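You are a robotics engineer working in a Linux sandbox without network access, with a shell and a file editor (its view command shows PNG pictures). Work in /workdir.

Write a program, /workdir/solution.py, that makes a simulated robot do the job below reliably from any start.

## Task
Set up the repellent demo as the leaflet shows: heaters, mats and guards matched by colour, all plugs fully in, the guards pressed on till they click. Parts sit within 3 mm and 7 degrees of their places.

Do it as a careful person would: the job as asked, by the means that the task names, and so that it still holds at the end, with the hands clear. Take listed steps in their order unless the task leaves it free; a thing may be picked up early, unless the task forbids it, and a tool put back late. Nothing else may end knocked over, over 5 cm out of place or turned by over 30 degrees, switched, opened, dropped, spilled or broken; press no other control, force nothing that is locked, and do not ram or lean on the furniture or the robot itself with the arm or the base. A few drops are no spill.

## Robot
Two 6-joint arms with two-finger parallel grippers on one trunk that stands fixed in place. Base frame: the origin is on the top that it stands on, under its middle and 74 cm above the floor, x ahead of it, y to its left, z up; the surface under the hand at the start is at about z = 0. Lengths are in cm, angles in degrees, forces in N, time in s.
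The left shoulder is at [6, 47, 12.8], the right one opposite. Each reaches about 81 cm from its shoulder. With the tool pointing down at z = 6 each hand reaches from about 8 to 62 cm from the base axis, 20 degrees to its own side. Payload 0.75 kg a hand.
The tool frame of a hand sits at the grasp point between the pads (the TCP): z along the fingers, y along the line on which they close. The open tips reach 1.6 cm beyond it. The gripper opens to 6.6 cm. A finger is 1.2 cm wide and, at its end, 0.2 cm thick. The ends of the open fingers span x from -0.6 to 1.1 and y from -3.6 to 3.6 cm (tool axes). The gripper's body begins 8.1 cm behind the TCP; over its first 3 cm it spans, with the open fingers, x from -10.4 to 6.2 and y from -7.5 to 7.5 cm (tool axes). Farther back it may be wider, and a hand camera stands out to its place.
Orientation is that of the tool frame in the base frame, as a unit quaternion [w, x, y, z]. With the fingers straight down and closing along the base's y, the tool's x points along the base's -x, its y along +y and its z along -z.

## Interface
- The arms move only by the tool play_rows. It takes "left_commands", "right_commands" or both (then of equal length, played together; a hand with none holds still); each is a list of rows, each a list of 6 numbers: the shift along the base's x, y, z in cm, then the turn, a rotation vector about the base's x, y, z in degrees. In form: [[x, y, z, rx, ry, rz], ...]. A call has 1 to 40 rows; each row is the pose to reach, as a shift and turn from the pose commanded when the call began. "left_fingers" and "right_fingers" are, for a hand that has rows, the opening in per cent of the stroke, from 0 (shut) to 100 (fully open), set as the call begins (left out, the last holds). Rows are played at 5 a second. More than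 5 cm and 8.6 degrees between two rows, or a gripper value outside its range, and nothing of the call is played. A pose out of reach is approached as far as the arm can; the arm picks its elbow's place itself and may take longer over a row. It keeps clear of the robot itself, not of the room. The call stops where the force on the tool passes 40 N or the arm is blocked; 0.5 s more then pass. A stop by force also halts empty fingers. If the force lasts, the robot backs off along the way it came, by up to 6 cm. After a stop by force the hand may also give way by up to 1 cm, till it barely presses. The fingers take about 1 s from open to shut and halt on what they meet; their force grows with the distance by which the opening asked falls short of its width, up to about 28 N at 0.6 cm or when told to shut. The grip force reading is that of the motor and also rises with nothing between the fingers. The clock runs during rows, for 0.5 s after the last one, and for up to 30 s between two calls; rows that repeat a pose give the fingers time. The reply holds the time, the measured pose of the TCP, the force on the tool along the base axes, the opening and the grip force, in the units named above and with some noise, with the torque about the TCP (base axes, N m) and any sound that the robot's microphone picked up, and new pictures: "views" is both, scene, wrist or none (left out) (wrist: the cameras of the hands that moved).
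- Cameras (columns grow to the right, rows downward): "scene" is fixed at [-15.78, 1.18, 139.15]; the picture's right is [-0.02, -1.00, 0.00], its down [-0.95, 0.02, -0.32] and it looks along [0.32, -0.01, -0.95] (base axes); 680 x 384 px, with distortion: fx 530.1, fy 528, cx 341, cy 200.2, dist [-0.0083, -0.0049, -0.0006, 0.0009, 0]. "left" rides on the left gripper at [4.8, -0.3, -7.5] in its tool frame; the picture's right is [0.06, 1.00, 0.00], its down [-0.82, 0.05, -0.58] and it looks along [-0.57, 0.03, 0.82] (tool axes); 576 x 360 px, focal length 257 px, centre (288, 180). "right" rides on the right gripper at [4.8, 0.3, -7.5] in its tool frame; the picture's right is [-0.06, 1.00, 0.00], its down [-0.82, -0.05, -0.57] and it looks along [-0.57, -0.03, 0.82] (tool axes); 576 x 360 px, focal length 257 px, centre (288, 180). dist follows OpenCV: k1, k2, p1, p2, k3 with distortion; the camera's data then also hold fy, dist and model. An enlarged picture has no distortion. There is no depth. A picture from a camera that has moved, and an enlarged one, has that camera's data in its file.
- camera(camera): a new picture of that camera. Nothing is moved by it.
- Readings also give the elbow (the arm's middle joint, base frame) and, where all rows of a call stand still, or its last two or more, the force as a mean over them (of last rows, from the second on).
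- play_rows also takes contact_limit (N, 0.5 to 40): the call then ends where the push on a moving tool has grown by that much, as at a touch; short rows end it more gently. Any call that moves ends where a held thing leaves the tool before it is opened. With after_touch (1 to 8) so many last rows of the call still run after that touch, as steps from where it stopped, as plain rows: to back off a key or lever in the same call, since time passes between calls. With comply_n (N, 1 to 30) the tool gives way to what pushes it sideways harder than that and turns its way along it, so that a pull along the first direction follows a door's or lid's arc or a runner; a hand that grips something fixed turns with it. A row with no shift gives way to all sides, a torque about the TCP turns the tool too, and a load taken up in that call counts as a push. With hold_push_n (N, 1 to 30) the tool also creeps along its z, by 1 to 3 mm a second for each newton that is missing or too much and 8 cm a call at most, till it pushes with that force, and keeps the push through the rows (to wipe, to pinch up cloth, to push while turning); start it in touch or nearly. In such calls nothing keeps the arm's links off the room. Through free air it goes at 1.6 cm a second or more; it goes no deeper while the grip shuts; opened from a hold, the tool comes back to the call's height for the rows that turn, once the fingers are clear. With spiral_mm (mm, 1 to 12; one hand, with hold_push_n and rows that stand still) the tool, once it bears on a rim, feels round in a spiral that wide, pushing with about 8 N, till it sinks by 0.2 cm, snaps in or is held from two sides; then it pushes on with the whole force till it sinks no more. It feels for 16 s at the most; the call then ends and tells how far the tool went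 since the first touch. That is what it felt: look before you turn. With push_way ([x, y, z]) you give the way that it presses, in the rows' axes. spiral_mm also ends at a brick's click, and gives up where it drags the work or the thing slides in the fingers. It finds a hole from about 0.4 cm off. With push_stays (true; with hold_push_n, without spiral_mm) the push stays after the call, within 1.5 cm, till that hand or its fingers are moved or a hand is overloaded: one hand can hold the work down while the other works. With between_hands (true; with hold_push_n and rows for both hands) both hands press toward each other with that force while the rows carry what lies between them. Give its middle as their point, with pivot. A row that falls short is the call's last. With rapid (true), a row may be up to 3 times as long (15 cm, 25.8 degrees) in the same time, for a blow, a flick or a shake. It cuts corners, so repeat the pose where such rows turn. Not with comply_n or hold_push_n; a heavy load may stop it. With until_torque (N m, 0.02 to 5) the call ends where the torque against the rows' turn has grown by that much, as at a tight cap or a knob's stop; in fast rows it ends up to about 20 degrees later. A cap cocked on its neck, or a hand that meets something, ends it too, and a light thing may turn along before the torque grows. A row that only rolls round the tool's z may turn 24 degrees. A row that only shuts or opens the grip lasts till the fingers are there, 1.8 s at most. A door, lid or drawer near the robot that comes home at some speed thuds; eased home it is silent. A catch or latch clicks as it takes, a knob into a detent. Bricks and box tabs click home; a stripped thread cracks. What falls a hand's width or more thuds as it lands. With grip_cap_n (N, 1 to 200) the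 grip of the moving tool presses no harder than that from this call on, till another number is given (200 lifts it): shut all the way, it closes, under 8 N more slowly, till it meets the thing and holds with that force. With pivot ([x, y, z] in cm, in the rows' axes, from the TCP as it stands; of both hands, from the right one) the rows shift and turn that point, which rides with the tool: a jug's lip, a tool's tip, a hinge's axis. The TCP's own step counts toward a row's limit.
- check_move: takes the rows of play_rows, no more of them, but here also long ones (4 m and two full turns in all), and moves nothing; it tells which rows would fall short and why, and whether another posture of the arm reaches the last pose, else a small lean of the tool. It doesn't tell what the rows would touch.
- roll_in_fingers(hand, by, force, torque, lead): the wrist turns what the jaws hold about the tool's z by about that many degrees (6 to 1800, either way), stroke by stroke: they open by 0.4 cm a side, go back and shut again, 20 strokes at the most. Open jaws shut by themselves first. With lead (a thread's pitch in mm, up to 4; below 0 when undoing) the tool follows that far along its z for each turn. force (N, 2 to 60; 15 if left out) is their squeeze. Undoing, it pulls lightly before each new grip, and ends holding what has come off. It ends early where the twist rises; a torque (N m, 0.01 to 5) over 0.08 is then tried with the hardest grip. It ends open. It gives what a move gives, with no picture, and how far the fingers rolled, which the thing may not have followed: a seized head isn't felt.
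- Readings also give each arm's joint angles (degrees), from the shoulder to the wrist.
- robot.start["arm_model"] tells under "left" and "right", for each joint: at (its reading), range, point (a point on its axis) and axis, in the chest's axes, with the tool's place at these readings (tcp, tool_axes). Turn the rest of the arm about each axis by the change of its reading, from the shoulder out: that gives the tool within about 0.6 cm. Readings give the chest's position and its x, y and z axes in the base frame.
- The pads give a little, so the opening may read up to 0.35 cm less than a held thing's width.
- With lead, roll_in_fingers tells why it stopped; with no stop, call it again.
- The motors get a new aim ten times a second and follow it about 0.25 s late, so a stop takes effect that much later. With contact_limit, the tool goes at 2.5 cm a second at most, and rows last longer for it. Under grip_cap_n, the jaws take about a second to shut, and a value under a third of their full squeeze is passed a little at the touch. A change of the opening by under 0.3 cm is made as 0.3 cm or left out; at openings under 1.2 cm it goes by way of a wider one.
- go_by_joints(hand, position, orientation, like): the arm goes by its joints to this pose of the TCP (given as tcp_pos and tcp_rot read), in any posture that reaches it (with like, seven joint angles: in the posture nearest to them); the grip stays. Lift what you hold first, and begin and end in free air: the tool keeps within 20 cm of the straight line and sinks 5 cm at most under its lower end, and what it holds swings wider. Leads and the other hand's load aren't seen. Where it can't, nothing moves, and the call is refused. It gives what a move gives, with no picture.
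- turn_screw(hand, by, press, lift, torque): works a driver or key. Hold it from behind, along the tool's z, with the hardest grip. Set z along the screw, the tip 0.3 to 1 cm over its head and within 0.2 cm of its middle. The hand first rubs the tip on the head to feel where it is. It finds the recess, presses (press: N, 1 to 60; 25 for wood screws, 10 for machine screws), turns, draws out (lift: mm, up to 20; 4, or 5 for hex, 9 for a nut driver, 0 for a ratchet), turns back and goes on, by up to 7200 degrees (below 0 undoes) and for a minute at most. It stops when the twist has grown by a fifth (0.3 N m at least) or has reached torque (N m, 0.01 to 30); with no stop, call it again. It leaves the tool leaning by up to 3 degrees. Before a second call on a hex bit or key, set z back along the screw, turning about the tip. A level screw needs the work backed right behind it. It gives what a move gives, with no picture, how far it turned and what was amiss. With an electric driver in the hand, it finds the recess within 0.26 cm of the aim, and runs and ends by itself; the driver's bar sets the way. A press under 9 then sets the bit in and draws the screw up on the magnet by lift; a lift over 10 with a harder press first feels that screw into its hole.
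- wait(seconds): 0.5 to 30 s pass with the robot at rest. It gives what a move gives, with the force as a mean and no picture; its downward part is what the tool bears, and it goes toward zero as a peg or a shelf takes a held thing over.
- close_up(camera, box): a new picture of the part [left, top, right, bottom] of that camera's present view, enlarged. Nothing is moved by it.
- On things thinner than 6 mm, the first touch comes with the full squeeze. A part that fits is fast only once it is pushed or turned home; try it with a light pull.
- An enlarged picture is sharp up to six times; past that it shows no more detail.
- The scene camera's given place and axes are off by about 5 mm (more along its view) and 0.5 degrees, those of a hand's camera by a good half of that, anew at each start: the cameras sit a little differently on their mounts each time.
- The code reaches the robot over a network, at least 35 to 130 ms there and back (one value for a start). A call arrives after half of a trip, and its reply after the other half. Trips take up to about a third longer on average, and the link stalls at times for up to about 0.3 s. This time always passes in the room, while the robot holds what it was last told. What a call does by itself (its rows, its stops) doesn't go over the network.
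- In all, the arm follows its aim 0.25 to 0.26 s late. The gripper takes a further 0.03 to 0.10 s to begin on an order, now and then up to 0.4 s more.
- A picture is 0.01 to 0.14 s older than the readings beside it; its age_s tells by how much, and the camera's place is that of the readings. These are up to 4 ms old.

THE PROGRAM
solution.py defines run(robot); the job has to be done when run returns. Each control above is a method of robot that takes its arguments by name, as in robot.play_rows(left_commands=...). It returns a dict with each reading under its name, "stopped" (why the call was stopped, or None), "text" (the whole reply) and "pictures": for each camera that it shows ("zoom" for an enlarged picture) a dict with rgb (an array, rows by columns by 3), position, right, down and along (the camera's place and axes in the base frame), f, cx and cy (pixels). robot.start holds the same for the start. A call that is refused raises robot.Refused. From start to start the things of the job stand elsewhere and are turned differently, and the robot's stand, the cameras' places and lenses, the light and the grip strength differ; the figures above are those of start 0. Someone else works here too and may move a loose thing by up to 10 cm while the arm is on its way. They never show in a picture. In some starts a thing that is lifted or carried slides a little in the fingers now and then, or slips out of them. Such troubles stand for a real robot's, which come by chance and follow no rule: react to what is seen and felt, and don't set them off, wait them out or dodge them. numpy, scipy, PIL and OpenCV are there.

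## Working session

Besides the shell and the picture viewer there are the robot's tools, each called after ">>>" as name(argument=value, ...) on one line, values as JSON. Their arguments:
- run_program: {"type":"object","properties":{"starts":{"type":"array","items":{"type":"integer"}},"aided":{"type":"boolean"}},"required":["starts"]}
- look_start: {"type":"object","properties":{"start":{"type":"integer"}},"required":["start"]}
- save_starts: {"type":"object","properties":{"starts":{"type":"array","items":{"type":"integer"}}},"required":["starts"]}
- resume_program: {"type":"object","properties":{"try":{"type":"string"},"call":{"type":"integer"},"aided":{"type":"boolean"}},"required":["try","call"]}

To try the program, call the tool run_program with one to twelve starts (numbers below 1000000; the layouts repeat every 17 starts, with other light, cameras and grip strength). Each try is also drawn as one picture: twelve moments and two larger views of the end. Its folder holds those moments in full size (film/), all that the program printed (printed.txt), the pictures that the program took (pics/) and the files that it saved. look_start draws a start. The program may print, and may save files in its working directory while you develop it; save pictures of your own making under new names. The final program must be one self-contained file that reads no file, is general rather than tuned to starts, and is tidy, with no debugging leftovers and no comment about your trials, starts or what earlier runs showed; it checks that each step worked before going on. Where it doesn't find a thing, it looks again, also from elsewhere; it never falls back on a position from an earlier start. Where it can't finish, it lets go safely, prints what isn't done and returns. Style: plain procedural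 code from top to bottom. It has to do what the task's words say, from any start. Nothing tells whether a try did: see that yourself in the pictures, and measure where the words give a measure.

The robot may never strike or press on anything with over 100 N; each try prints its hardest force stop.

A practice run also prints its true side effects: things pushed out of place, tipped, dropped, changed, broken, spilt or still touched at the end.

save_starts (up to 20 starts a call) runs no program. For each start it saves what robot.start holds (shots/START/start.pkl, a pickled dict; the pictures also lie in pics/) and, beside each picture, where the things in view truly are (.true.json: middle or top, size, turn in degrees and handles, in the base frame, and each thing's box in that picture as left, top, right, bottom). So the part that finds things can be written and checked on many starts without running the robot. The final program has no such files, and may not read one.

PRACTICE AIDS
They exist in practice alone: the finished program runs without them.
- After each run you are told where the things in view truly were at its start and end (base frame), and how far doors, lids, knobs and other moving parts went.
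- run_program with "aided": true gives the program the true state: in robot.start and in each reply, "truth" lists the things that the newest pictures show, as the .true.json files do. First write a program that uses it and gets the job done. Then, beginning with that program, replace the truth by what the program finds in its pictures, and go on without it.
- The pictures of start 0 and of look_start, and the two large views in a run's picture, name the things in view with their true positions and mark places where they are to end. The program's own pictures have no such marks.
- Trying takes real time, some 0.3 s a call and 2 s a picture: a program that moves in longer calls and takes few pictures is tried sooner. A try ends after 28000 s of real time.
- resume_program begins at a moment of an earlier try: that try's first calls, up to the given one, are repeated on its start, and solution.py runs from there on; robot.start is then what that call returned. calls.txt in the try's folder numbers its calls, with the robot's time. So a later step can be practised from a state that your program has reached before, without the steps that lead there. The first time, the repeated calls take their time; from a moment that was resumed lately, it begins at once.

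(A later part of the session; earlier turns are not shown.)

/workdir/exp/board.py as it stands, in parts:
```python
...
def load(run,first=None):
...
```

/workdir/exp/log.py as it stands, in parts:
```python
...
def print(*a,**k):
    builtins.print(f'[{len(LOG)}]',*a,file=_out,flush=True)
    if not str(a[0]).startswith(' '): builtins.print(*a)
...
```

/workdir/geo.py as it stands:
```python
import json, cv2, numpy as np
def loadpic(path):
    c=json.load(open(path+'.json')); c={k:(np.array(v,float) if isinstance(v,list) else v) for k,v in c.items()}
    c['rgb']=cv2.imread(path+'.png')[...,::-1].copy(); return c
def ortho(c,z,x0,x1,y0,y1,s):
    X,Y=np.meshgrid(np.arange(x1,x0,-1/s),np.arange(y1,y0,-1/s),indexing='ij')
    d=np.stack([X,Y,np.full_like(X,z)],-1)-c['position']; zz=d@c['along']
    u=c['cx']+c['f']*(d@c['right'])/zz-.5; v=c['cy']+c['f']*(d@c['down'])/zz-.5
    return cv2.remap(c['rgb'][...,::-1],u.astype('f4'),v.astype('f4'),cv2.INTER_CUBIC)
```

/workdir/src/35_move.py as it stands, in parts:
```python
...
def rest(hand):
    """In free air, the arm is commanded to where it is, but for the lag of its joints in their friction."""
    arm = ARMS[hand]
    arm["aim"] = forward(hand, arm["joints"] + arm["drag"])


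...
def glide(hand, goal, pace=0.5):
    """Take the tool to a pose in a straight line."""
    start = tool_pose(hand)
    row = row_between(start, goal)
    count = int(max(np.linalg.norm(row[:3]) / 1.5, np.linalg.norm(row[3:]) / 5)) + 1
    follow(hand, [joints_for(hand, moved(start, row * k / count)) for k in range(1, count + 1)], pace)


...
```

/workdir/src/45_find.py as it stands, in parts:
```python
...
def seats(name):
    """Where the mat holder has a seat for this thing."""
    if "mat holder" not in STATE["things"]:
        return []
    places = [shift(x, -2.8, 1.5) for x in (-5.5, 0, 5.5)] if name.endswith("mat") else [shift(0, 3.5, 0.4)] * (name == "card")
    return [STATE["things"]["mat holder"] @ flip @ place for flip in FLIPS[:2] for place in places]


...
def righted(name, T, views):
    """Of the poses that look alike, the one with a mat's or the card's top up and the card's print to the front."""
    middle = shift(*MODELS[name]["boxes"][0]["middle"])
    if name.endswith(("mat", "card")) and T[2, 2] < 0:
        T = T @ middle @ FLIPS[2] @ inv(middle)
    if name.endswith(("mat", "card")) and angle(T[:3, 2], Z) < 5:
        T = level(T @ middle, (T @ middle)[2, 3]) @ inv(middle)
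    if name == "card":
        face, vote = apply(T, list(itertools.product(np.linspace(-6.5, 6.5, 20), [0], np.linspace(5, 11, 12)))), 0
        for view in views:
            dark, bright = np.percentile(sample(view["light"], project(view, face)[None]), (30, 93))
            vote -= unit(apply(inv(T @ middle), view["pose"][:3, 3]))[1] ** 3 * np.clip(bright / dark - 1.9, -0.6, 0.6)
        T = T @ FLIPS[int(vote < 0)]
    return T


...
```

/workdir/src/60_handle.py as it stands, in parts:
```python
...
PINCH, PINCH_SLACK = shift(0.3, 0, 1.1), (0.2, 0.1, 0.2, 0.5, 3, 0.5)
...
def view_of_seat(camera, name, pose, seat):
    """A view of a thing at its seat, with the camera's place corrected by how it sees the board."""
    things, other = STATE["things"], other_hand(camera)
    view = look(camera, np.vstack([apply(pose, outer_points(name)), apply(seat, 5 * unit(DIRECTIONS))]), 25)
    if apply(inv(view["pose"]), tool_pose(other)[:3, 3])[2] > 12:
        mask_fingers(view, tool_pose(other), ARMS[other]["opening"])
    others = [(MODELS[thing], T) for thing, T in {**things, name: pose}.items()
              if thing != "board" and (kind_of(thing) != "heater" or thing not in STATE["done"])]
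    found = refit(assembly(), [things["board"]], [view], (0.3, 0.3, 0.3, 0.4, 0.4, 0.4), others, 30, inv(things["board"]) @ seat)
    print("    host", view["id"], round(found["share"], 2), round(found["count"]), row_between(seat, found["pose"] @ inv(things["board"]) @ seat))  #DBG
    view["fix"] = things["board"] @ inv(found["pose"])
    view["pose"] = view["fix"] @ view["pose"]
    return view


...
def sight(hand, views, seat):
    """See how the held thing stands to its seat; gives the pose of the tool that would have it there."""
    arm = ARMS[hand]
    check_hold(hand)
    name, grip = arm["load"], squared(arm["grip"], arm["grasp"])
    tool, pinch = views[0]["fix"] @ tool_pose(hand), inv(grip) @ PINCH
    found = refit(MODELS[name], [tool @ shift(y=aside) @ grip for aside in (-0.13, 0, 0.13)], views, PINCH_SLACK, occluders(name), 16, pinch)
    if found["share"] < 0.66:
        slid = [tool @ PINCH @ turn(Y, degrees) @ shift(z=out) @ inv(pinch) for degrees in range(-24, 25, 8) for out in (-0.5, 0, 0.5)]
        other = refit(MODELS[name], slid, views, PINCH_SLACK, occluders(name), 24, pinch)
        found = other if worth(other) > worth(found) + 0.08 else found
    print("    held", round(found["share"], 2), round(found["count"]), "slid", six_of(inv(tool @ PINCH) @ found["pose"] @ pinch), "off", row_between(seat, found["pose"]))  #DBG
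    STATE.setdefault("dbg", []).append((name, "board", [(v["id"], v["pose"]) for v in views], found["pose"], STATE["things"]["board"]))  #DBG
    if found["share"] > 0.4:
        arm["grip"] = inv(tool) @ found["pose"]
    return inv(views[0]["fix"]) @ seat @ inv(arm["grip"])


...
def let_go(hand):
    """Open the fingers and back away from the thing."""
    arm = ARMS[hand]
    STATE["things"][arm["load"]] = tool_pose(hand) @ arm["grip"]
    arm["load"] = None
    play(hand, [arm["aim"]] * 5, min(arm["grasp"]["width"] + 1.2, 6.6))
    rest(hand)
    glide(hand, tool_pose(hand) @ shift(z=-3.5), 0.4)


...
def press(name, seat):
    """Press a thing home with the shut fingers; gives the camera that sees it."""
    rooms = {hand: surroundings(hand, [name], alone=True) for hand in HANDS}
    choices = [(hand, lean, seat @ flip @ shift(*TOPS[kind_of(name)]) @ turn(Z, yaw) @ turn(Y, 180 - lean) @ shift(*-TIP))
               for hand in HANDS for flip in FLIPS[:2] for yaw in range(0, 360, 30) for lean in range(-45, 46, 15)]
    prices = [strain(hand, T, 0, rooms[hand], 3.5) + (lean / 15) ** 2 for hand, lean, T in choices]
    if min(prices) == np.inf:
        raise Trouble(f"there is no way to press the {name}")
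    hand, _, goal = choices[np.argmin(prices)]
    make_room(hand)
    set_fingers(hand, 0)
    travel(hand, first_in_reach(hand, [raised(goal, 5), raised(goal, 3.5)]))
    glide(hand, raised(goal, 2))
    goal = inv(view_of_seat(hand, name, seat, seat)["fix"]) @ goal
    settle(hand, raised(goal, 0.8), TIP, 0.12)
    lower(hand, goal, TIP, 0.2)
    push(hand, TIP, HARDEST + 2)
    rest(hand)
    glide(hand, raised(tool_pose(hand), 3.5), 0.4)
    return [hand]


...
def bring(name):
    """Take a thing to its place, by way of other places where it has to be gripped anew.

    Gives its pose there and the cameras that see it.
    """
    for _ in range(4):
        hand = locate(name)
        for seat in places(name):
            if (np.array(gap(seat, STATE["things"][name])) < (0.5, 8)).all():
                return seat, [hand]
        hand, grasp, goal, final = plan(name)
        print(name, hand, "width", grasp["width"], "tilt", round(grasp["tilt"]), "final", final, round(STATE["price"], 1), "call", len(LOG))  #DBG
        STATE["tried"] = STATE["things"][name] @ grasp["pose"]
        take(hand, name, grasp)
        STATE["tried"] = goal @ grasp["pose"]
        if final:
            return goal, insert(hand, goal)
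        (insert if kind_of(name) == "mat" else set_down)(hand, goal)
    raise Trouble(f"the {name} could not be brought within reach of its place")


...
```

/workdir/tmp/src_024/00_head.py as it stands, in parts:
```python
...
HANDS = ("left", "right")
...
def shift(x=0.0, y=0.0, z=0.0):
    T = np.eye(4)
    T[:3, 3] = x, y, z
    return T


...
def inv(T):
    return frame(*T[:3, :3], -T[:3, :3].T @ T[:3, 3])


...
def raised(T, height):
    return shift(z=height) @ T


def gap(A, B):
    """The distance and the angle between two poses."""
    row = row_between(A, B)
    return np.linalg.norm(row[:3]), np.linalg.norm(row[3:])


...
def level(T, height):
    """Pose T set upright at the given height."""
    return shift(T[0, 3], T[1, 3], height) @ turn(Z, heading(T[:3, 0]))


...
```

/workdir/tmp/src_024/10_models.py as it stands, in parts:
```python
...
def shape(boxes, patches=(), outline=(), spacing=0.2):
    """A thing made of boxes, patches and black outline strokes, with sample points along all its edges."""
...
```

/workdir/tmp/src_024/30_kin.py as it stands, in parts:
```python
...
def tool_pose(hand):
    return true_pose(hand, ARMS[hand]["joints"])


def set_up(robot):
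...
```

```bash
cd /workdir; python3 - <<'E'
def sub(f,a,b):
    s=open(f).read(); assert s.count(a)==1,(f,a,s.count(a)); open(f,'w').write(s.replace(a,b))
f='/workdir/src/60_handle.py'
sub(f,'''    view["pose"] = view["fix"] @ view["pose"]
''','''    view["pose"] = view["fix"] @ view["pose"]
    view["tools"] = {hand: tool_pose(hand) for hand in HANDS}
''')
sub(f,'''    """See how the held thing stands to its seat; gives the pose of the tool that would have it there."""
''','''    """See how the held thing stands to its seat; gives the pose of the tool that would have it there.

    An arm at rest creeps, so each view is moved along with the tool to where that is now.
    """
''')
sub(f,'''    tool, pinch = views[0]["fix"] @ tool_pose(hand), inv(grip) @ PINCH
''','''    tool, pinch = views[0]["fix"] @ tool_pose(hand), inv(grip) @ PINCH
    views = [{**view, "pose": tool @ inv(views[0]["fix"] @ view["tools"][hand]) @ view["pose"]} for view in views]
''')
sub(f,'''    rest(hand)
    glide(hand, tool_pose(hand) @ shift(z=-3.5), 0.4)
''','''    glide(hand, raised(tool_pose(hand) @ shift(z=-1.2), 2.4), 0.4)
''')
sub(f,'''    rest(hand)
    glide(hand, raised(tool_pose(hand), 3.5), 0.4)
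''','''    glide(hand, raised(tool_pose(hand), 3.5), 0.4)
''')
sub('/workdir/src/70_run.py','''    rest(hand)
''','')
E
cat tmp/t6.py; ./py tmp/t6.py runs/025_start45 "lemon mat" 87 88
```

```text
# closest_pose on given views: t6.py RUN NAME ids...
from dev import *
class R: pass
r=R(); r.start=pickle.load(open('shots/9/start.pkl','rb')); set_up(r)
run,name=sys.argv[1:3]; V=views(run); ids=list(map(int,sys.argv[3:]))
vs=[getview(V[i]) for i in ids]; g=STATE['things'][name]; print('guess',six_of(g))
t=time.time(); p,s=closest_pose(name,vs,g); print(s,six_of(p),'tilt',angle(p[:3,2],Z),time.time()-t)
oth=occluders(name); ims=[]
for v in vs:
    f=fit(MODELS[name],slide(MODELS[name],p,v,14,oth),[v],(.4,.4,.4,2,2,2),(8,5,3),oth); print(round(f['share'],2),round(f['count']))
    ims.append(cv2.resize(draw(v,[(MODELS[name],f['pose'],oth)],s=3,crop=1.5),(380,380),interpolation=cv2.INTER_AREA))
cv2.imwrite('tmp/a.png',np.hstack(ims))
guess [ 33.1  -43.87   1.41  -1.    -0.19 -73.31]
0.8860582794902415 [ 33.52 -43.78   4.58 108.37 143.71   0.12] tilt 179.9207435837283 2.472036123275757
0.87 92
0.97 100
```

View /workdir/tmp/a.png

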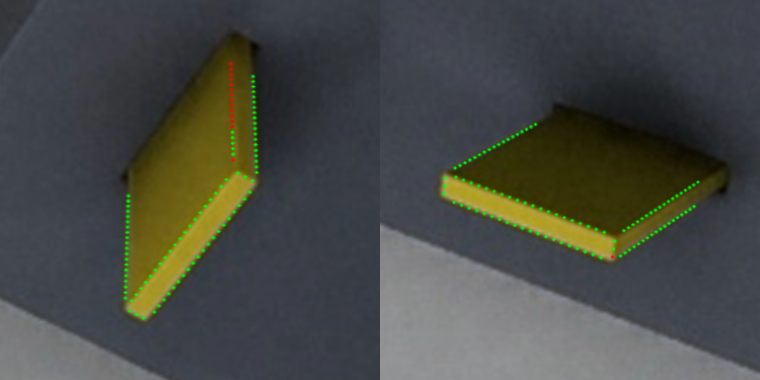

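```bash
cd /workdir; python3 - <<'E'
def sub(f,a,b):
    s=open(f).read(); assert s.count(a)==1,(f,a,s.count(a)); open(f,'w').write(s.replace(a,b))
sub('/workdir/src/45_find.py','''        T = level(T @ middle, (T @ middle)[2, 3]) @ inv(middle)
''','''        T = level(T @ middle, (T @ middle)[2, 3]) @ inv(middle)
        T = next((level(T, seat[2, 3]) for seat in seats(name) if gap(seat, T)[0] < 1.5), T)
''')
E
./py - <<'E'
import re,glob,numpy as np
for f in sorted(glob.glob('runs/025_*/trace.txt')):
    out=[];first=False
    for l in open(f):
        m=re.match(r'\[\d+\] (.*) (left|right) width ([\d.]+) tilt (\d+) final True',l)
        if m: cur=m.group(1); first=True
        if first and ' held ' in l:
            v=[float(x) for x in re.findall(r'-?\d+\.\d*',l)]; first=False
            out.append(f"{cur[0]}{cur.split()[-1][0]}:{v[1]:.1f},{v[3]:.1f},{v[5]:.0f}")
    print(f[14:16],' '.join(out))
E
grep -h "slip\|left the" -r runs/*/printed.txt | head; ./build exp/none.py
```

```text
42 cc:-0.0,-0.1,-1 lh:-0.2,-0.3,-1 ih:0.1,-0.1,2 rh:-0.1,-0.1,1 lm:0.1,-0.4,-0 im:-0.0,-0.1,1 rm:0.1,-0.3,1 lg:-0.2,0.1,-0 ig:0.3,0.3,-1 rg:0.1,0.0,-2 cc:0.1,0.1,0
43 cc:-0.2,-0.0,0 lh:-0.2,-0.1,2 ih:0.0,0.1,0 rh:0.4,0.2,-0 lm:0.2,-0.6,1 im:-0.1,-0.3,0 rm:0.1,-0.4,-2 lg:-0.2,0.0,-0 ig:-0.2,0.0,0 rg:-0.1,-0.0,-0 cc:-0.2,-0.7,0
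44 cc:0.1,-0.1,-1 lh:0.1,-0.1,2 ih:0.1,-0.1,1 rh:-0.2,0.2,-1 lm:0.0,-0.3,0 im:0.2,-0.5,-0 rm:0.1,-0.5,1 lg:0.2,0.1,-1 ig:-0.2,0.3,-0 ig:-0.0,0.2,0 rg:-0.1,0.0,-0 cc:0.3,-0.3,0
45 cc:0.0,0.1,-4 lh:0.2,-0.1,0 ih:0.1,-0.2,-1 rh:0.2,-0.0,3 lm:0.1,-0.3,0 im:0.2,-0.6,1 rm:0.2,-0.3,-1 lg:-0.1,0.4,-1 ig:0.2,-0.1,-1 rg:-0.1,-0.0,-0 cc:-0.3,0.3,-0
46 cc:0.0,0.3,1 lh:-0.1,-0.1,0 ih:-0.1,-0.1,1 rh:-0.2,-0.0,0 lm:0.2,-0.4,-1 im:-0.2,-0.1,2 rm:0.1,-0.5,1 lg:-0.0,-0.2,-0 ig:0.1,-0.1,-1 rg:-0.3,0.0,1 cc:0.1,0.0,-1
47 cc:-0.0,0.1,2 lh:0.1,-0.2,1 ih:-0.1,-0.2,0 rh:-0.1,-0.1,0 lm:-0.0,-0.0,3 im:0.2,-0.4,1 rm:0.0,-0.1,-0 lg:-0.2,0.0,-0 ig:0.2,0.3,2 rg:-0.1,0.0,-0 cc:-0.1,-0.1,2
Trying again: the right arm was stopped: stopped in row 5 (right hand): the held thing left the tool; the commanded pose is now the measured one.
1842 solution.py
```

```bash
cd /workdir; sed -i 's/        print(name, hand, "width"/        print(" plan", name, hand, "width"/' src/60_handle.py; ./build exp/none.py
```

```text
1842 solution.py
```

>>> run_program(starts=[48,49,50,51,52,53,54,55,56,57,58,59])

```text
start 48: the program ran to its end; ended at 1793 s after 1131 calls; force stops 0; side effects: none; picture: runs/026_start48/film.png
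truly, at the start (base frame, cm): iris repellent mat middle [38.0, -35.3, 3.3], turned -99.0 degrees; rose repellent mat middle [37.2, -40.7, 3.3], turned -99.0 degrees; scent card middle [43.4, -41.7, 6.7], turned -99.0 degrees; lemon heater middle [18.7, 22.1, 2.5], turned 52.0 degrees; iris heater middle [41.7, 33.4, 2.2], turned -129.0 degrees; iris guard middle [26.0, -51.9, 0.9], turned -27.0 degrees; rose heater middle [22.9, 34.3, 2.2], turned 101.0 degrees; rose guard middle [18.9, -31.4, 0.9], turned -80.0 degrees; socket cover middle [24.9, 3.1, 2.6], turned -130.0 degrees; plug holder middle [29.2, 18.5, 1.2], turned -93.0 degrees; leaflet middle [58.1, -9.7, 13.3], turned -92.0 degrees; mat holder middle [39.9, -41.1, 1.3], turned -99.0 degrees
truly, at the end (base frame, cm): scent card middle [38.3, -10.0, 7.1], turned -90.0 degrees; lemon heater middle [32.0, 1.7, 5.5], turned 90.0 degrees; lemon guard middle [32.0, 1.7, 9.1], turned 90.0 degrees; iris heater middle [32.0, -6.1, 5.5], turned 90.0 degrees; iris guard middle [32.0, -6.1, 9.1], turned 90.0 degrees; rose heater middle [32.0, -21.7, 5.5], turned -90.0 degrees; rose guard middle [32.0, -21.7, 9.1], turned 90.0 degrees; socket cover middle [32.0, -13.9, 4.4], turned -90.0 degrees; mat holder middle [39.9, -41.1, 1.3], turned -99.0 degrees
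Trouble: the left arm was stopped: out of reach.
The demo is set up.

start 49: the program ran to its end; ended at 1721 s after 1133 calls; force stops 0; side effects: none; picture: runs/026_start49/film.png
truly, at the start (base frame, cm): lemon repellent mat middle [44.3, -37.4, 3.3], turned -88.0 degrees; rose repellent mat middle [44.1, -31.9, 3.3], turned -88.0 degrees; scent card middle [50.4, -31.7, 6.7], turned -88.0 degrees; lemon heater middle [32.3, 20.2, 2.6], turned 177.0 degrees; lemon guard middle [16.3, -24.4, 0.9], turned 160.0 degrees; iris heater middle [27.7, 40.9, 2.2], turned 8.0 degrees; iris guard middle [27.3, -33.8, 0.9], turned 76.0 degrees; rose heater middle [21.4, 25.9, 2.2], turned 111.0 degrees; rose guard middle [18.6, -14.8, 0.9], turned 14.0 degrees; socket cover middle [43.5, -6.0, 1.8], turned -82.0 degrees; plug holder middle [34.6, 29.0, 1.2], turned -92.0 degrees; mat holder middle [46.9, -31.8, 1.3], turned -88.0 degrees; leaflet middle [61.4, 4.2, 13.3], turned -80.0 degrees
truly, at the end (base frame, cm): lemon repellent mat middle [32.0, 11.7, 8.2], turned -90.0 degrees; iris repellent mat middle [32.0, 3.9, 8.2], turned 90.0 degrees; rose repellent mat middle [32.0, -11.7, 8.2], turned -90.0 degrees; scent card middle [38.0, 0.0, 7.1], turned -90.0 degrees; lemon heater middle [32.0, 11.7, 5.5], turned -90.0 degrees; lemon guard middle [32.0, 11.7, 9.1], turned -90.0 degrees; iris heater middle [32.0, 3.9, 5.5], turned 90.0 degrees; iris guard middle [32.0, 3.9, 9.1], turned 90.0 degrees; rose heater middle [32.0, -11.7, 5.5], turned -90.0 degrees; rose guard middle [32.0, -11.7, 9.1], turned 90.0 degrees; socket cover middle [32.0, -3.9, 4.4], turned -90.0 degrees; plug holder middle [34.5, 29.2, 1.2], turned -93.0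 degrees; mat holder middle [46.6, -31.8, 1.3], turned -89.0 degrees
Trouble: the rose heater is not where it was.
The demo is set up.

start 50: the program ran to its end; ended at 1831 s after 1140 calls; force stops 0; side effects: none; picture: runs/026_start50/film.png
truly, at the start (base frame, cm): lemon repellent mat middle [33.4, -35.8, 3.3], turned -108.0 degrees; iris repellent mat middle [36.8, -25.4, 3.3], turned -108.0 degrees; rose repellent mat middle [35.1, -30.6, 3.3], turned -108.0 degrees; scent card middle [41.1, -32.6, 6.7], turned -108.0 degrees; lemon heater middle [30.7, 20.8, 2.6], turned -94.0 degrees; lemon guard middle [10.1, -29.6, 0.9], turned 133.0 degrees; iris heater middle [25.5, 48.1, 2.2], turned -41.0 degrees; iris guard middle [18.5, -31.8, 0.9], turned 94.0 degrees; rose heater middle [14.7, 26.4, 2.2], turned -142.0 degrees; rose guard middle [7.7, -17.8, 0.9], turned -135.0 degrees; socket cover middle [40.4, 36.4, 2.5], turned -29.0 degrees; plug holder middle [32.0, 30.0, 1.2], turned -90.0 degrees; mat holder middle [37.8, -31.5, 1.3], turned -108.0 degrees; leaflet middle [62.3, 3.1, 13.3], turned -90.0 degrees
truly, at the end (base frame, cm): lemon repellent mat middle [32.0, 11.7, 8.2], turned -90.0 degrees; iris repellent mat middle [32.0, 3.9, 8.2], turned 90.0 degrees; rose repellent mat middle [32.0, -11.7, 8.2], turned -90.0 degrees; scent card middle [38.2, 0.0, 7.1], turned -90.0 degrees; lemon heater middle [32.0, 11.7, 5.5], turned 90.0 degrees; lemon guard middle [32.0, 11.7, 9.1], turned 90.0 degrees; iris heater middle [32.0, 3.9, 5.5], turned 90.0 degrees; iris guard middle [32.0, 3.9, 9.1], turned 90.0 degrees; rose heater middle [32.0, -11.7, 5.5], turned 90.0 degrees; rose guard middle [32.0, -11.7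, 9.1], turned 90.0 degrees; socket cover middle [32.0, -3.9, 4.4], turned 91.0 degrees; plug holder middle [32.0, 30.0, 1.2], turned -90.0 degrees; mat holder middle [37.8, -31.5, 1.3], turned -108.0 degrees
The demo is set up.

start 51: the program ran to its end; ended at 1910 s after 1244 calls; force stops 0; side effects: none; picture: runs/026_start51/film.png
truly, at the start (base frame, cm): lemon repellent mat middle [35.2, -37.6, 3.3], turned -80.0 degrees; iris repellent mat middle [33.3, -26.8, 3.3], turned -80.0 degrees; rose repellent mat middle [34.3, -32.2, 3.3], turned -80.0 degrees; scent card middle [40.5, -31.1, 6.7], turned -80.0 degrees; lemon heater middle [19.9, 18.0, 2.2], turned -177.0 degrees; lemon guard middle [24.7, -22.5, 0.9], turned -27.0 degrees; iris heater middle [48.1, 21.8, 2.2], turned -177.0 degrees; iris guard middle [6.6, -28.7, 0.9], turned 64.0 degrees; rose heater middle [21.5, 35.7, 2.2], turned 20.0 degrees; rose guard middle [7.5, -18.0, 0.9], turned -10.0 degrees; socket cover middle [46.9, -3.3, 1.8], turned -2.0 degrees; plug holder middle [32.0, 30.0, 1.2], turned -90.0 degrees; mat holder middle [37.0, -31.7, 1.3], turned -80.0 degrees; leaflet middle [64.9, -3.6, 13.3], turned -92.0 degrees
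truly, at the end (base frame, cm): lemon repellent mat middle [32.0, 11.7, 8.2], turned -90.0 degrees; scent card middle [38.0, 0.0, 7.1], turned -90.0 degrees; lemon heater middle [32.0, 11.7, 5.5], turned 90.0 degrees; lemon guard middle [32.0, 11.7, 9.1], turned 90.0 degrees; iris heater middle [32.0, 3.9, 5.5], turned -90.0 degrees; iris guard middle [32.0, 3.9, 9.1], turned 90.0 degrees; rose heater middle [32.0, -11.7, 5.5], turned -90.0 degrees; rose guard middle [32.0, -11.7, 9.1], turned 90.0 degrees; socket cover middle [32.0, -3.9, 4.4], turned 90.0 degrees; mat holder middle [36.8, -31.8, 1.3], turned -80.0 degrees; plug holder middle [32.0, 30.0, 1.2], turned -90.0 degrees
Trouble: the rose mat is not where it was.
The demo is set up.

start 52: the program ran to its end; ended at 1999 s after 1231 calls; force stops 0; side effects: none; picture: runs/026_start52/film.png
truly, at the start (base frame, cm): lemon repellent mat middle [31.3, -26.0, 3.3], turned -128.0 degrees; iris repellent mat middle [38.1, -17.4, 3.3], turned -128.0 degrees; rose repellent mat middle [34.7, -21.7, 3.3], turned -128.0 degrees; scent card middle [39.7, -25.6, 6.7], turned -128.0 degrees; lemon heater middle [20.1, 25.7, 2.2], turned 68.0 degrees; iris heater middle [47.1, 43.8, 2.2], turned 68.0 degrees; rose heater middle [25.3, 50.4, 2.2], turned 82.0 degrees; rose guard middle [16.7, -5.3, 0.9], turned -170.0 degrees; socket cover middle [26.8, 12.2, 2.6], turned 97.0 degrees; mat holder middle [36.9, -23.5, 1.3], turned -128.0 degrees; plug holder middle [32.0, 40.0, 1.2], turned -90.0 degrees; leaflet middle [65.6, 9.2, 13.3], turned -98.0 degrees
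truly, at the end (base frame, cm): scent card middle [38.3, 10.0, 7.1], turned -90.0 degrees; lemon heater middle [32.0, 21.7, 5.5], turned 90.0 degrees; lemon guard middle [32.0, 21.7, 9.1], turned 90.0 degrees; iris heater middle [32.0, 13.9, 5.5], turned 90.0 degrees; iris guard middle [32.0, 13.9, 9.1], turned -90.0 degrees; rose heater middle [32.0, -1.7, 5.5], turned -90.0 degrees; socket cover middle [32.0, 6.1, 4.4], turned 90.0 degrees; plug holder middle [32.0, 40.0, 1.2], turned -90.0 degrees
The demo is set up.

start 53: the program ran to its end; ended at 1815 s after 1133 calls; force stops 0; side effects: none; picture: runs/026_start53/film.png
truly, at the start (base frame, cm): lemon repellent mat middle [35.7, -50.2, 3.3], turned -113.0 degrees; iris repellent mat middle [40.0, -40.1, 3.3], turned -113.0 degrees; rose repellent mat middle [37.9, -45.2, 3.3], turned -113.0 degrees; scent card middle [43.7, -47.6, 6.7], turned -113.0 degrees; lemon heater middle [11.8, 2.7, 2.2], turned 71.0 degrees; lemon guard middle [26.4, -38.0, 1.5], turned -87.0 degrees; iris heater middle [53.2, 21.5, 2.2], turned -131.0 degrees; iris guard middle [26.7, -59.0, 0.9], turned -44.0 degrees; rose heater middle [37.8, 27.8, 2.2], turned 142.0 degrees; rose guard middle [9.6, -31.0, 0.9], turned -9.0 degrees; socket cover middle [26.2, -9.9, 2.6], turned -28.0 degrees; plug holder middle [32.0, 15.0, 1.2], turned -90.0 degrees; mat holder middle [40.5, -46.2, 1.3], turned -113.0 degrees; leaflet middle [56.1, -10.1, 13.3], turned -87.0 degrees
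truly, at the end (base frame, cm): scent card middle [38.3, -15.0, 7.1], turned -90.0 degrees; lemon heater middle [32.0, -3.3, 5.5], turned -90.0 degrees; lemon guard middle [32.0, -3.3, 9.1], turned 90.0 degrees; iris heater middle [32.0, -11.1, 5.5], turned -90.0 degrees; iris guard middle [32.0, -11.1, 9.1], turned 90.0 degrees; rose heater middle [32.0, -26.7, 5.5], turned -90.0 degrees; rose guard middle [32.0, -26.7, 9.1], turned 90.0 degrees; socket cover middle [32.0, -18.9, 4.4], turned -90.0 degrees; mat holder middle [40.6, -46.3, 1.3], turned -113.0 degrees
Trouble: the iris heater is not where it was.
The demo is set up.

start 54: the program ran to its end; ended at 1801 s after 1190 calls; force stops 0; side effects: none; picture: runs/026_start54/film.png
truly, at the start (base frame, cm): lemon repellent mat middle [35.4, -45.4, 3.3], turned -106.0 degrees; iris repellent mat middle [38.5, -34.9, 3.3], turned -106.0 degrees; rose repellent mat middle [36.9, -40.2, 3.3], turned -106.0 degrees; scent card middle [43.0, -41.9, 6.7], turned -106.0 degrees; lemon heater middle [28.8, 15.6, 2.9], turned -174.0 degrees; lemon guard middle [27.0, -29.8, 0.9], turned -124.0 degrees; iris heater middle [53.2, 29.7, 2.2], turned 145.0 degrees; iris guard middle [8.3, -33.3, 0.9], turned 122.0 degrees; rose heater middle [18.3, 28.2, 2.2], turned 6.0 degrees; rose guard middle [12.1, -19.2, 0.9], turned 92.0 degrees; socket cover middle [39.3, 38.4, 1.8], turned -149.0 degrees; plug holder middle [32.0, 25.0, 1.2], turned -90.0 degrees; leaflet middle [66.7, -5.6, 13.3], turned -90.0 degrees; mat holder middle [39.6, -41.0, 1.3], turned -106.0 degrees
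truly, at the end (base frame, cm): lemon repellent mat middle [32.0, 6.7, 8.2], turned -90.0 degrees; rose repellent mat middle [32.0, -16.7, 8.2], turned -90.0 degrees; scent card middle [38.3, -5.0, 7.1], turned -90.0 degrees; lemon heater middle [32.0, 6.7, 5.5], turned 90.0 degrees; lemon guard middle [32.0, 6.7, 9.1], turned 90.0 degrees; iris heater middle [32.0, -1.1, 5.5], turned 90.0 degrees; iris guard middle [32.0, -1.1, 9.1], turned -90.0 degrees; rose heater middle [32.0, -16.7, 5.5], turned 90.0 degrees; rose guard middle [32.0, -16.7, 9.1], turned 90.0 degrees; socket cover middle [32.0, -8.9, 4.4], turned -90.0 degrees; mat holder middle [39.4, -40.9, 1.3], turned -106.0 degrees; plug holder middle [31.9, 25.2, 1.2], turned -91.0 degrees
Trouble: the right arm was stopped: out of reach.
Trouble: the right arm was stopped: out of reach.
Trouble: the right arm was stopped: out of reach.
Trouble: the right arm was stopped: out of reach.
The demo is set up.

start 55: the program ran to its end; ended at 1310 s after 763 calls; force stops 0; side effects: none; picture: runs/026_start55/film.png
truly, at the start (base frame, cm): lemon repellent mat middle [29.1, -50.2, 3.3], turned -107.0 degrees; iris repellent mat middle [32.3, -39.7, 3.3], turned -107.0 degrees; rose repellent mat middle [30.7, -44.9, 3.3], turned -107.0 degrees; scent card middle [36.7, -46.7, 6.7], turned -107.0 degrees; lemon heater middle [8.2, 10.6, 2.2], turned 60.0 degrees; lemon guard middle [8.0, -30.7, 0.9], turned 163.0 degrees; iris heater middle [43.9, 33.5, 2.2], turned -166.0 degrees; iris guard middle [18.9, -47.5, 0.9], turned -104.0 degrees; rose heater middle [9.7, 28.6, 2.2], turned 172.0 degrees; rose guard middle [13.9, -20.6, 0.9], turned 124.0 degrees; socket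 cover middle [39.1, -15.0, 1.8], turned -45.0 degrees; leaflet middle [57.2, -17.6, 13.3], turned -91.0 degrees; mat holder middle [33.4, -45.7, 1.3], turned -107.0 degrees; plug holder middle [27.0, 20.0, 1.2], turned -90.0 degrees
truly, at the end (base frame, cm): iris repellent mat middle [27.0, -6.1, 8.3], turned -90.0 degrees; rose repellent mat middle [27.0, -21.7, 8.2], turned -90.0 degrees; scent card middle [36.6, -46.7, 6.7], turned -107.0 degrees; lemon heater middle [27.0, 1.7, 5.5], turned -90.0 degrees; lemon guard middle [27.0, 1.7, 9.1], turned 90.0 degrees; iris heater middle [27.0, -6.1, 5.7], turned 90.0 degrees; iris guard middle [18.9, -47.5, 0.9], turned -104.0 degrees; rose heater middle [27.0, -21.7, 5.5], turned 90.0 degrees; rose guard middle [13.9, -20.6, 0.9], turned 124.0 degrees; socket cover middle [27.0, -13.9, 4.4], turned 90.0 degrees; mat holder middle [33.3, -45.7, 1.3], turned -107.0 degrees
Trouble: there is no way to take the iris guard.
Trouble: there is no way to take the iris guard.
Trouble: there is no way to take the iris guard.
Trouble: there is no way to take the iris guard.
Trouble: there is no way to take the iris guard.
Trouble: there is no way to take the iris guard.
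Trouble: there is no way to take the iris guard.
Not in place: iris guard, rose guard, card.

start 56: the program crashed; ended at 94 s after 50 calls; force stops 0; side effects: none; picture: runs/026_start56/film.png
truly, at the start (base frame, cm): lemon repellent mat middle [40.3, -40.3, 3.3], turned -85.0 degrees; iris repellent mat middle [39.3, -29.4, 3.3], turned -85.0 degrees; rose repellent mat middle [39.8, -34.9, 3.3], turned -85.0 degrees; scent card middle [46.1, -34.3, 6.7], turned -85.0 degrees; lemon heater middle [16.0, 23.2, 2.2], turned -91.0 degrees; lemon guard middle [10.2, -21.4, 0.9], turned -47.0 degrees; iris heater middle [44.8, 18.3, 2.2], turned -149.0 degrees; iris guard middle [19.6, -31.4, 0.9], turned -180.0 degrees; rose heater middle [27.5, 34.5, 3.7], turned -90.0 degrees; rose guard middle [19.4, -6.6, 0.9], turned -32.0 degrees; socket cover middle [47.0, 40.4, 1.8], turned -112.0 degrees; plug holder middle [32.0, 30.0, 1.2], turned -90.0 degrees; mat holder middle [42.6, -34.6, 1.3], turned -85.0 degrees; leaflet middle [65.2, 3.4, 13.3], turned -104.0 degrees
truly, at the end (base frame, cm): lemon repellent mat middle [40.3, -40.3, 3.3], turned -85.0 degrees; rose repellent mat middle [39.8, -34.9, 3.3], turned -85.0 degrees; scent card middle [46.1, -34.3, 6.7], turned -85.0 degrees; lemon heater middle [16.0, 23.2, 2.2], turned -91.0 degrees; lemon guard middle [10.2, -21.4, 0.9], turned -47.0 degrees; iris heater middle [44.8, 18.3, 2.2], turned -149.0 degrees; iris guard middle [19.6, -31.4, 0.9], turned -180.0 degrees; rose heater middle [27.5, 34.5, 3.7], turned -90.0 degrees; rose guard middle [19.4, -6.6, 0.9], turned -32.0 degrees; socket cover middle [47.0, 40.4, 1.8], turned -112.0 degrees; plug holder middle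 [32.0, 30.0, 1.2], turned -90.0 degrees; mat holder middle [42.6, -34.6, 1.3], turned -85.0 degrees
88, in _run_code
  File "solution.py", line 1841, in run
    try: _run(Logged(robot))
         ~~~~^^^^^^^^^^^^^^^
  File "solution.py", line 1811, in run
    if attempt(calibrate) and attempt(survey):
       ~~~~~~~^^^^^^^^^^^
  File "solution.py", line 1801, in attempt
    step(*arguments)
    ~~~~^^^^^^^^^^^^
  File "solution.py", line 936, in calibrate
    calibrate_arms(sightings, guess)
    ~~~~~~~~~~~~~~^^^^^^^^^^^^^^^^^^
  File "solution.py", line 902, in calibrate_arms
    x = least_squares(misses, np.zeros(21), loss="soft_l1", diff_step=None, x_scale=spread).x
        ~~~~~~~~~~~~~^^^^^^^^^^^^^^^^^^^^^^^^^^^^^^^^^^^^^^^^^^^^^^^^^^^^^^^^^^^^^^^^^^^^^^
    return func(*args, **kwargs)
    vector_fun = VectorFunction(
        fun_wrapped,
    ...<6 lines>...
        workers=workers
    )
    self._update_fun()
    ~~~~~~~~~~~~~~~~^^
    self.f = self.fun_wrapped(xp_copy(self.x))
             ~~~~~~~~~~~~~~~~^^^^^^^^^^^^^^^^^
    return np.atleast_1d(self.fun(x))
                         ~~~~~~~~^^^
    return self.f(x, *self.args, **self.kwargs)
           ~~~~~~^^^^^^^^^^^^^^^^^^^^^^^^^^^^^^
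  File "solution.py", line 900, in misses
    return np.r_[(np.array(rows) / [0.07, 0.07, 0.07, 0.2, 0.2, 0.2]).ravel(), x / spread]
                  ~~~~~~~~~~~~~~~^~~~~~~~~~~~~~~~~~~~~~~~~~~~~~~~~~~
ValueError: operands could not be broadcast together with shapes (0,) (6,)

start 57: the program ran to its end; ended at 1742 s after 1152 calls; force stops 0; side effects: none; picture: runs/026_start57/film.png
truly, at the start (base frame, cm): lemon repellent mat middle [42.9, -40.0, 3.3], turned -71.0 degrees; iris repellent mat middle [39.5, -29.6, 3.3], turned -71.0 degrees; rose repellent mat middle [41.2, -34.8, 3.3], turned -71.0 degrees; scent card middle [47.2, -32.8, 6.7], turned -71.0 degrees; lemon heater middle [13.7, 11.7, 2.2], turned 114.0 degrees; lemon guard middle [10.8, -30.7, 0.9], turned -107.0 degrees; iris heater middle [44.3, 19.9, 2.2], turned -161.0 degrees; iris guard middle [17.7, -31.3, 0.9], turned 174.0 degrees; rose heater middle [21.1, 34.9, 2.2], turned 136.0 degrees; rose guard middle [15.4, -19.9, 0.9], turned -6.0 degrees; socket cover middle [52.4, 33.5, 1.8], turned 123.0 degrees; plug holder middle [32.0, 30.0, 1.2], turned -90.0 degrees; mat holder middle [43.9, -33.9, 1.3], turned -71.0 degrees; leaflet middle [65.7, -3.2, 13.3], turned -93.0 degrees
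truly, at the end (base frame, cm): lemon repellent mat middle [32.0, 11.7, 8.2], turned -90.0 degrees; scent card middle [38.4, 0.0, 7.1], turned -90.0 degrees; lemon heater middle [32.0, 11.7, 5.5], turned -90.0 degrees; lemon guard middle [32.0, 11.7, 9.1], turned 90.0 degrees; iris heater middle [32.0, 3.9, 5.5], turned 90.0 degrees; iris guard middle [32.0, 3.9, 9.1], turned 90.0 degrees; rose heater middle [32.0, -11.7, 5.5], turned 90.0 degrees; rose guard middle [32.0, -11.7, 9.1], turned 90.0 degrees; socket cover middle [32.0, -3.9, 4.4], turned 90.0 degrees; plug holder middle [32.0, 30.0, 1.2], turned -90.0 degrees; mat holder middle [43.8, -33.9, 1.3], turned -72.0 degrees
The demo is set up.

start 58: the program ran to its end; ended at 1715 s after 1090 calls; force stops 2, the hardest at 53 N; side effects: none; picture: runs/026_start58/film.png
truly, at the start (base frame, cm): lemon repellent mat middle [42.2, -49.7, 3.3], turned -78.0 degrees; iris repellent mat middle [39.9, -38.9, 3.3], turned -78.0 degrees; rose repellent mat middle [41.0, -44.3, 3.3], turned -78.0 degrees; scent card middle [47.2, -43.0, 6.7], turned -78.0 degrees; lemon heater middle [14.0, 11.3, 2.2], turned -144.0 degrees; lemon guard middle [26.3, -41.0, 0.9], turned 90.0 degrees; iris heater middle [40.4, 26.6, 3.7], turned -103.0 degrees; rose heater middle [17.4, 25.4, 2.2], turned -93.0 degrees; rose guard middle [31.9, -35.5, 0.9], turned 37.0 degrees; socket cover middle [45.2, -7.4, 1.8], turned 117.0 degrees; plug holder middle [35.0, 23.3, 1.2], turned -103.0 degrees; leaflet middle [63.3, 2.4, 13.3], turned -80.0 degrees; mat holder middle [43.8, -43.7, 1.3], turned -78.0 degrees
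truly, at the end (base frame, cm): scent card middle [38.4, -10.0, 7.1], turned -90.0 degrees; lemon heater middle [32.0, 1.7, 5.5], turned 90.0 degrees; lemon guard middle [32.0, 1.7, 9.1], turned 90.0 degrees; iris heater middle [32.0, -6.1, 5.5], turned 90.0 degrees; iris guard middle [32.0, -6.1, 9.1], turned 90.0 degrees; rose heater middle [32.0, -21.7, 5.5], turned 90.0 degrees; rose guard middle [32.0, -21.7, 9.1], turned 90.0 degrees; socket cover middle [32.0, -13.9, 4.4], turned -90.0 degrees; mat holder middle [43.5, -43.8, 1.3], turned -79.0 degrees
Trouble: the rose heater is not where it was.
Trouble: the right arm was stopped: stopped in row 3 (right hand): the force on the tool passed its limit at 53 N (the readings are from after the stop); the commanded pose is now the measured one.
Trouble: the right arm was stopped: stopped in row 3 (right hand): the force on the tool passed its limit at 53 N (the readings are from after the stop); the commanded pose is now the measured one.
The demo is set up.

start 59: the program ran to its end; ended at 1461 s after 958 calls; force stops 0; side effects: none; picture: runs/026_start59/film.png
truly, at the start (base frame, cm): lemon repellent mat middle [37.3, -41.8, 3.3], turned -59.0 degrees; iris repellent mat middle [31.7, -32.4, 3.3], turned -59.0 degrees; rose repellent mat middle [34.5, -37.1, 3.3], turned -59.0 degrees; scent card middle [39.9, -33.8, 6.7], turned -59.0 degrees; lemon heater middle [14.4, 22.5, 2.2], turned 144.0 degrees; lemon guard middle [12.6, -32.0, 0.9], turned 154.0 degrees; iris heater middle [42.3, 43.1, 2.2], turned -30.0 degrees; iris guard middle [20.0, -30.8, 0.9], turned -175.0 degrees; rose heater middle [17.0, 32.1, 2.2], turned 28.0 degrees; rose guard middle [19.6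, -13.6, 0.9], turned -42.0 degrees; socket cover middle [17.8, 12.1, 1.8], turned 165.0 degrees; plug holder middle [32.0, 30.0, 1.2], turned -90.0 degrees; leaflet middle [60.0, -1.7, 13.3], turned -90.0 degrees; mat holder middle [36.9, -35.6, 1.3], turned -59.0 degrees
truly, at the end (base frame, cm): lemon repellent mat middle [32.0, 11.7, 8.2], turned -90.0 degrees; rose repellent mat middle [32.0, -11.7, 8.2], turned 90.0 degrees; scent card middle [38.4, 0.0, 7.1], turned -90.0 degrees; lemon heater middle [32.0, 11.7, 5.5], turned 90.0 degrees; lemon guard middle [32.0, 11.7, 9.1], turned 90.0 degrees; iris heater middle [32.0, 3.9, 5.5], turned 90.0 degrees; iris guard middle [32.0, 3.9, 9.1], turned 90.0 degrees; rose heater middle [32.0, -11.7, 5.5], turned 90.0 degrees; rose guard middle [32.0, -11.7, 9.1], turned 90.0 degrees; socket cover middle [32.0, -3.9, 4.4], turned -90.0 degrees; mat holder middle [36.7, -35.7, 1.3], turned -59.0 degrees; plug holder middle [32.0, 30.0, 1.2], turned -90.0 degrees
The demo is set up.
```

```bash
cd /workdir; cat runs/026_start55/trace.txt | grep -v "     lower" | awk -F'[][]' '$2>=235 && $2<=345' | cut -c1-170; ./py - <<'E'
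from dev import *
L=pickle.load(open('runs/026_start55/log.pkl','rb'))
for k,(n,kw,r) in enumerate(L):
    if r.get('heard'): print(k,r['heard'],[(r.get(h+'_tcp_pos'),r.get(h+'_ft_force')) for h in HANDS if h+'_commands' in kw])
E
```

```text
[257]     host 64 0.94 163 [-0.17 -0.09 -0.02 -0.13 -0.01 -0.04]
[259]     host 65 0.54 298 [ 0.15 -0.07 -0.01  0.29 -0.33 -0.04]
[259]     held 0.79 204 slid [-0.06 -0.14  0.01 -0.21 -1.04  0.06] off [ 0.05 -0.03  0.13 -0.39 -0.01 -0.23]
[260]      push 14 0.0 [ 0.8 -0.7 11.2] None
[261]      push 18 0.01 [ 0.3  3.  16. ] None
[262]      push 22 0.01 [ 1.4  6.2 16.2] snap
[274]   inspect iris heater [66, 67] 0.83 [43.29 32.56  2.25] tilt 89
[274]  plan iris heater left width 5.2 tilt 50 final True 5.9 call 274
[279]    confirm 68 0.83 [-0.22  0.08  0.11 -0.47 -0.28 -0.62]
[282]    confirm 69 0.85 [-0.02 -0.   -0.01 -0.11  0.06 -0.17]
[293]    at grasp [ 0.03 -0.01  0.05  0.12 -0.09  0.2 ] [ 6.9 -1.  -2.9]
[294]    closed 5.11 [ 0.04  0.03 -0.06  0.19 -0.09  0.06] [ 8.5 -1.6  0.5]
[297]    lifted 5.11 [-0.4  0.5 -4.8]
[302]     host 70 0.88 254 [ 0.02  0.15 -0.1  -0.03 -0.03  0.05]
[302]     post 0.043 [ -3.32 -15.62  12.04]
[305]     host 71 0.92 566 [-0.13 -0.15 -0.06 -0.05  0.13  0.01]
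[305]     post 0.038 [14.4  -8.31 21.28]
[308]     host 72 0.79 417 [-0.03 -0.06 -0.03 -0.21 -0.17  0.  ]
[308]     held 0.79 310 slid [ 0.21  0.18  0.24  0.08 -7.17  0.14] off [-0.21 -0.19  2.86  7.42 -0.13  0.1 ]
[339]     host 73 0.84 355 [ 0.07  0.21 -0.16 -0.09 -0.04  0.05]
[341]     host 74 0.74 373 [-0.03 -0.07 -0.02 -0.26 -0.15 -0.  ]
[341]     held 0.72 189 slid [-0.04  0.18 -0.02  0.   -0.43  0.17] off [ 0.05 -0.04  0.12 -0.18 -0.32 -0.04]
[342]      push 16 0.0 [-0.3  0.7 14. ] None
[343]      push 20 0.01 [ 2.9 -4.9 14.4] None
[344]      push 24 0.0 [  3.3 -11.7  16.8] snap
145 snap [([26.66, -13.21, 6.72], [3.4, 5.7, 13.7])]
261 snap [([27.16, 1.18, 7.03], [1.4, 6.2, 16.2])]
343 snap [([27.06, -4.54, 5.73], [3.3, -11.7, 16.8])]
349 pop [([27.02, -4.69, 5.93], [-0.9, 2.6, 0.4])]
417 snap [([27.2, -21.1, 6.2], [-1.7, 0.5, 16.8])]
699 snap [([26.11, 1.66, 10.13], [3.3, 7.5, 19.9])]
```

```bash
cd /workdir; ./py - <<'E'
from dev import *
class R: pass
r=R(); r.start=pickle.load(open('shots/9/start.pkl','rb')); set_up(r)
V=views('runs/026_start56'); print(len(V)); ims=[]
for i,d in enumerate(V):
    im=cv2.imdecode(d['pic']['rgb'],1)[...,::-1]
    if im.shape[1]==680 or i in (0,1,3,5,7,9,27): ims.append(cv2.resize(im,(480,290))); print(i,im.shape,d['call'])
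ims=ims[:6]
cv2.imwrite('tmp/a.png',np.vstack([np.hstack(ims[i:i+3]) for i in range(0,6,3)]))
E
```

```text
33
0 (360, 576, 3) 0
1 (360, 576, 3) 1
2 (384, 680, 3) 3
3 (360, 576, 3) 6
5 (360, 576, 3) 9
7 (360, 576, 3) 12
9 (360, 576, 3) 15
27 (360, 576, 3) 43
```

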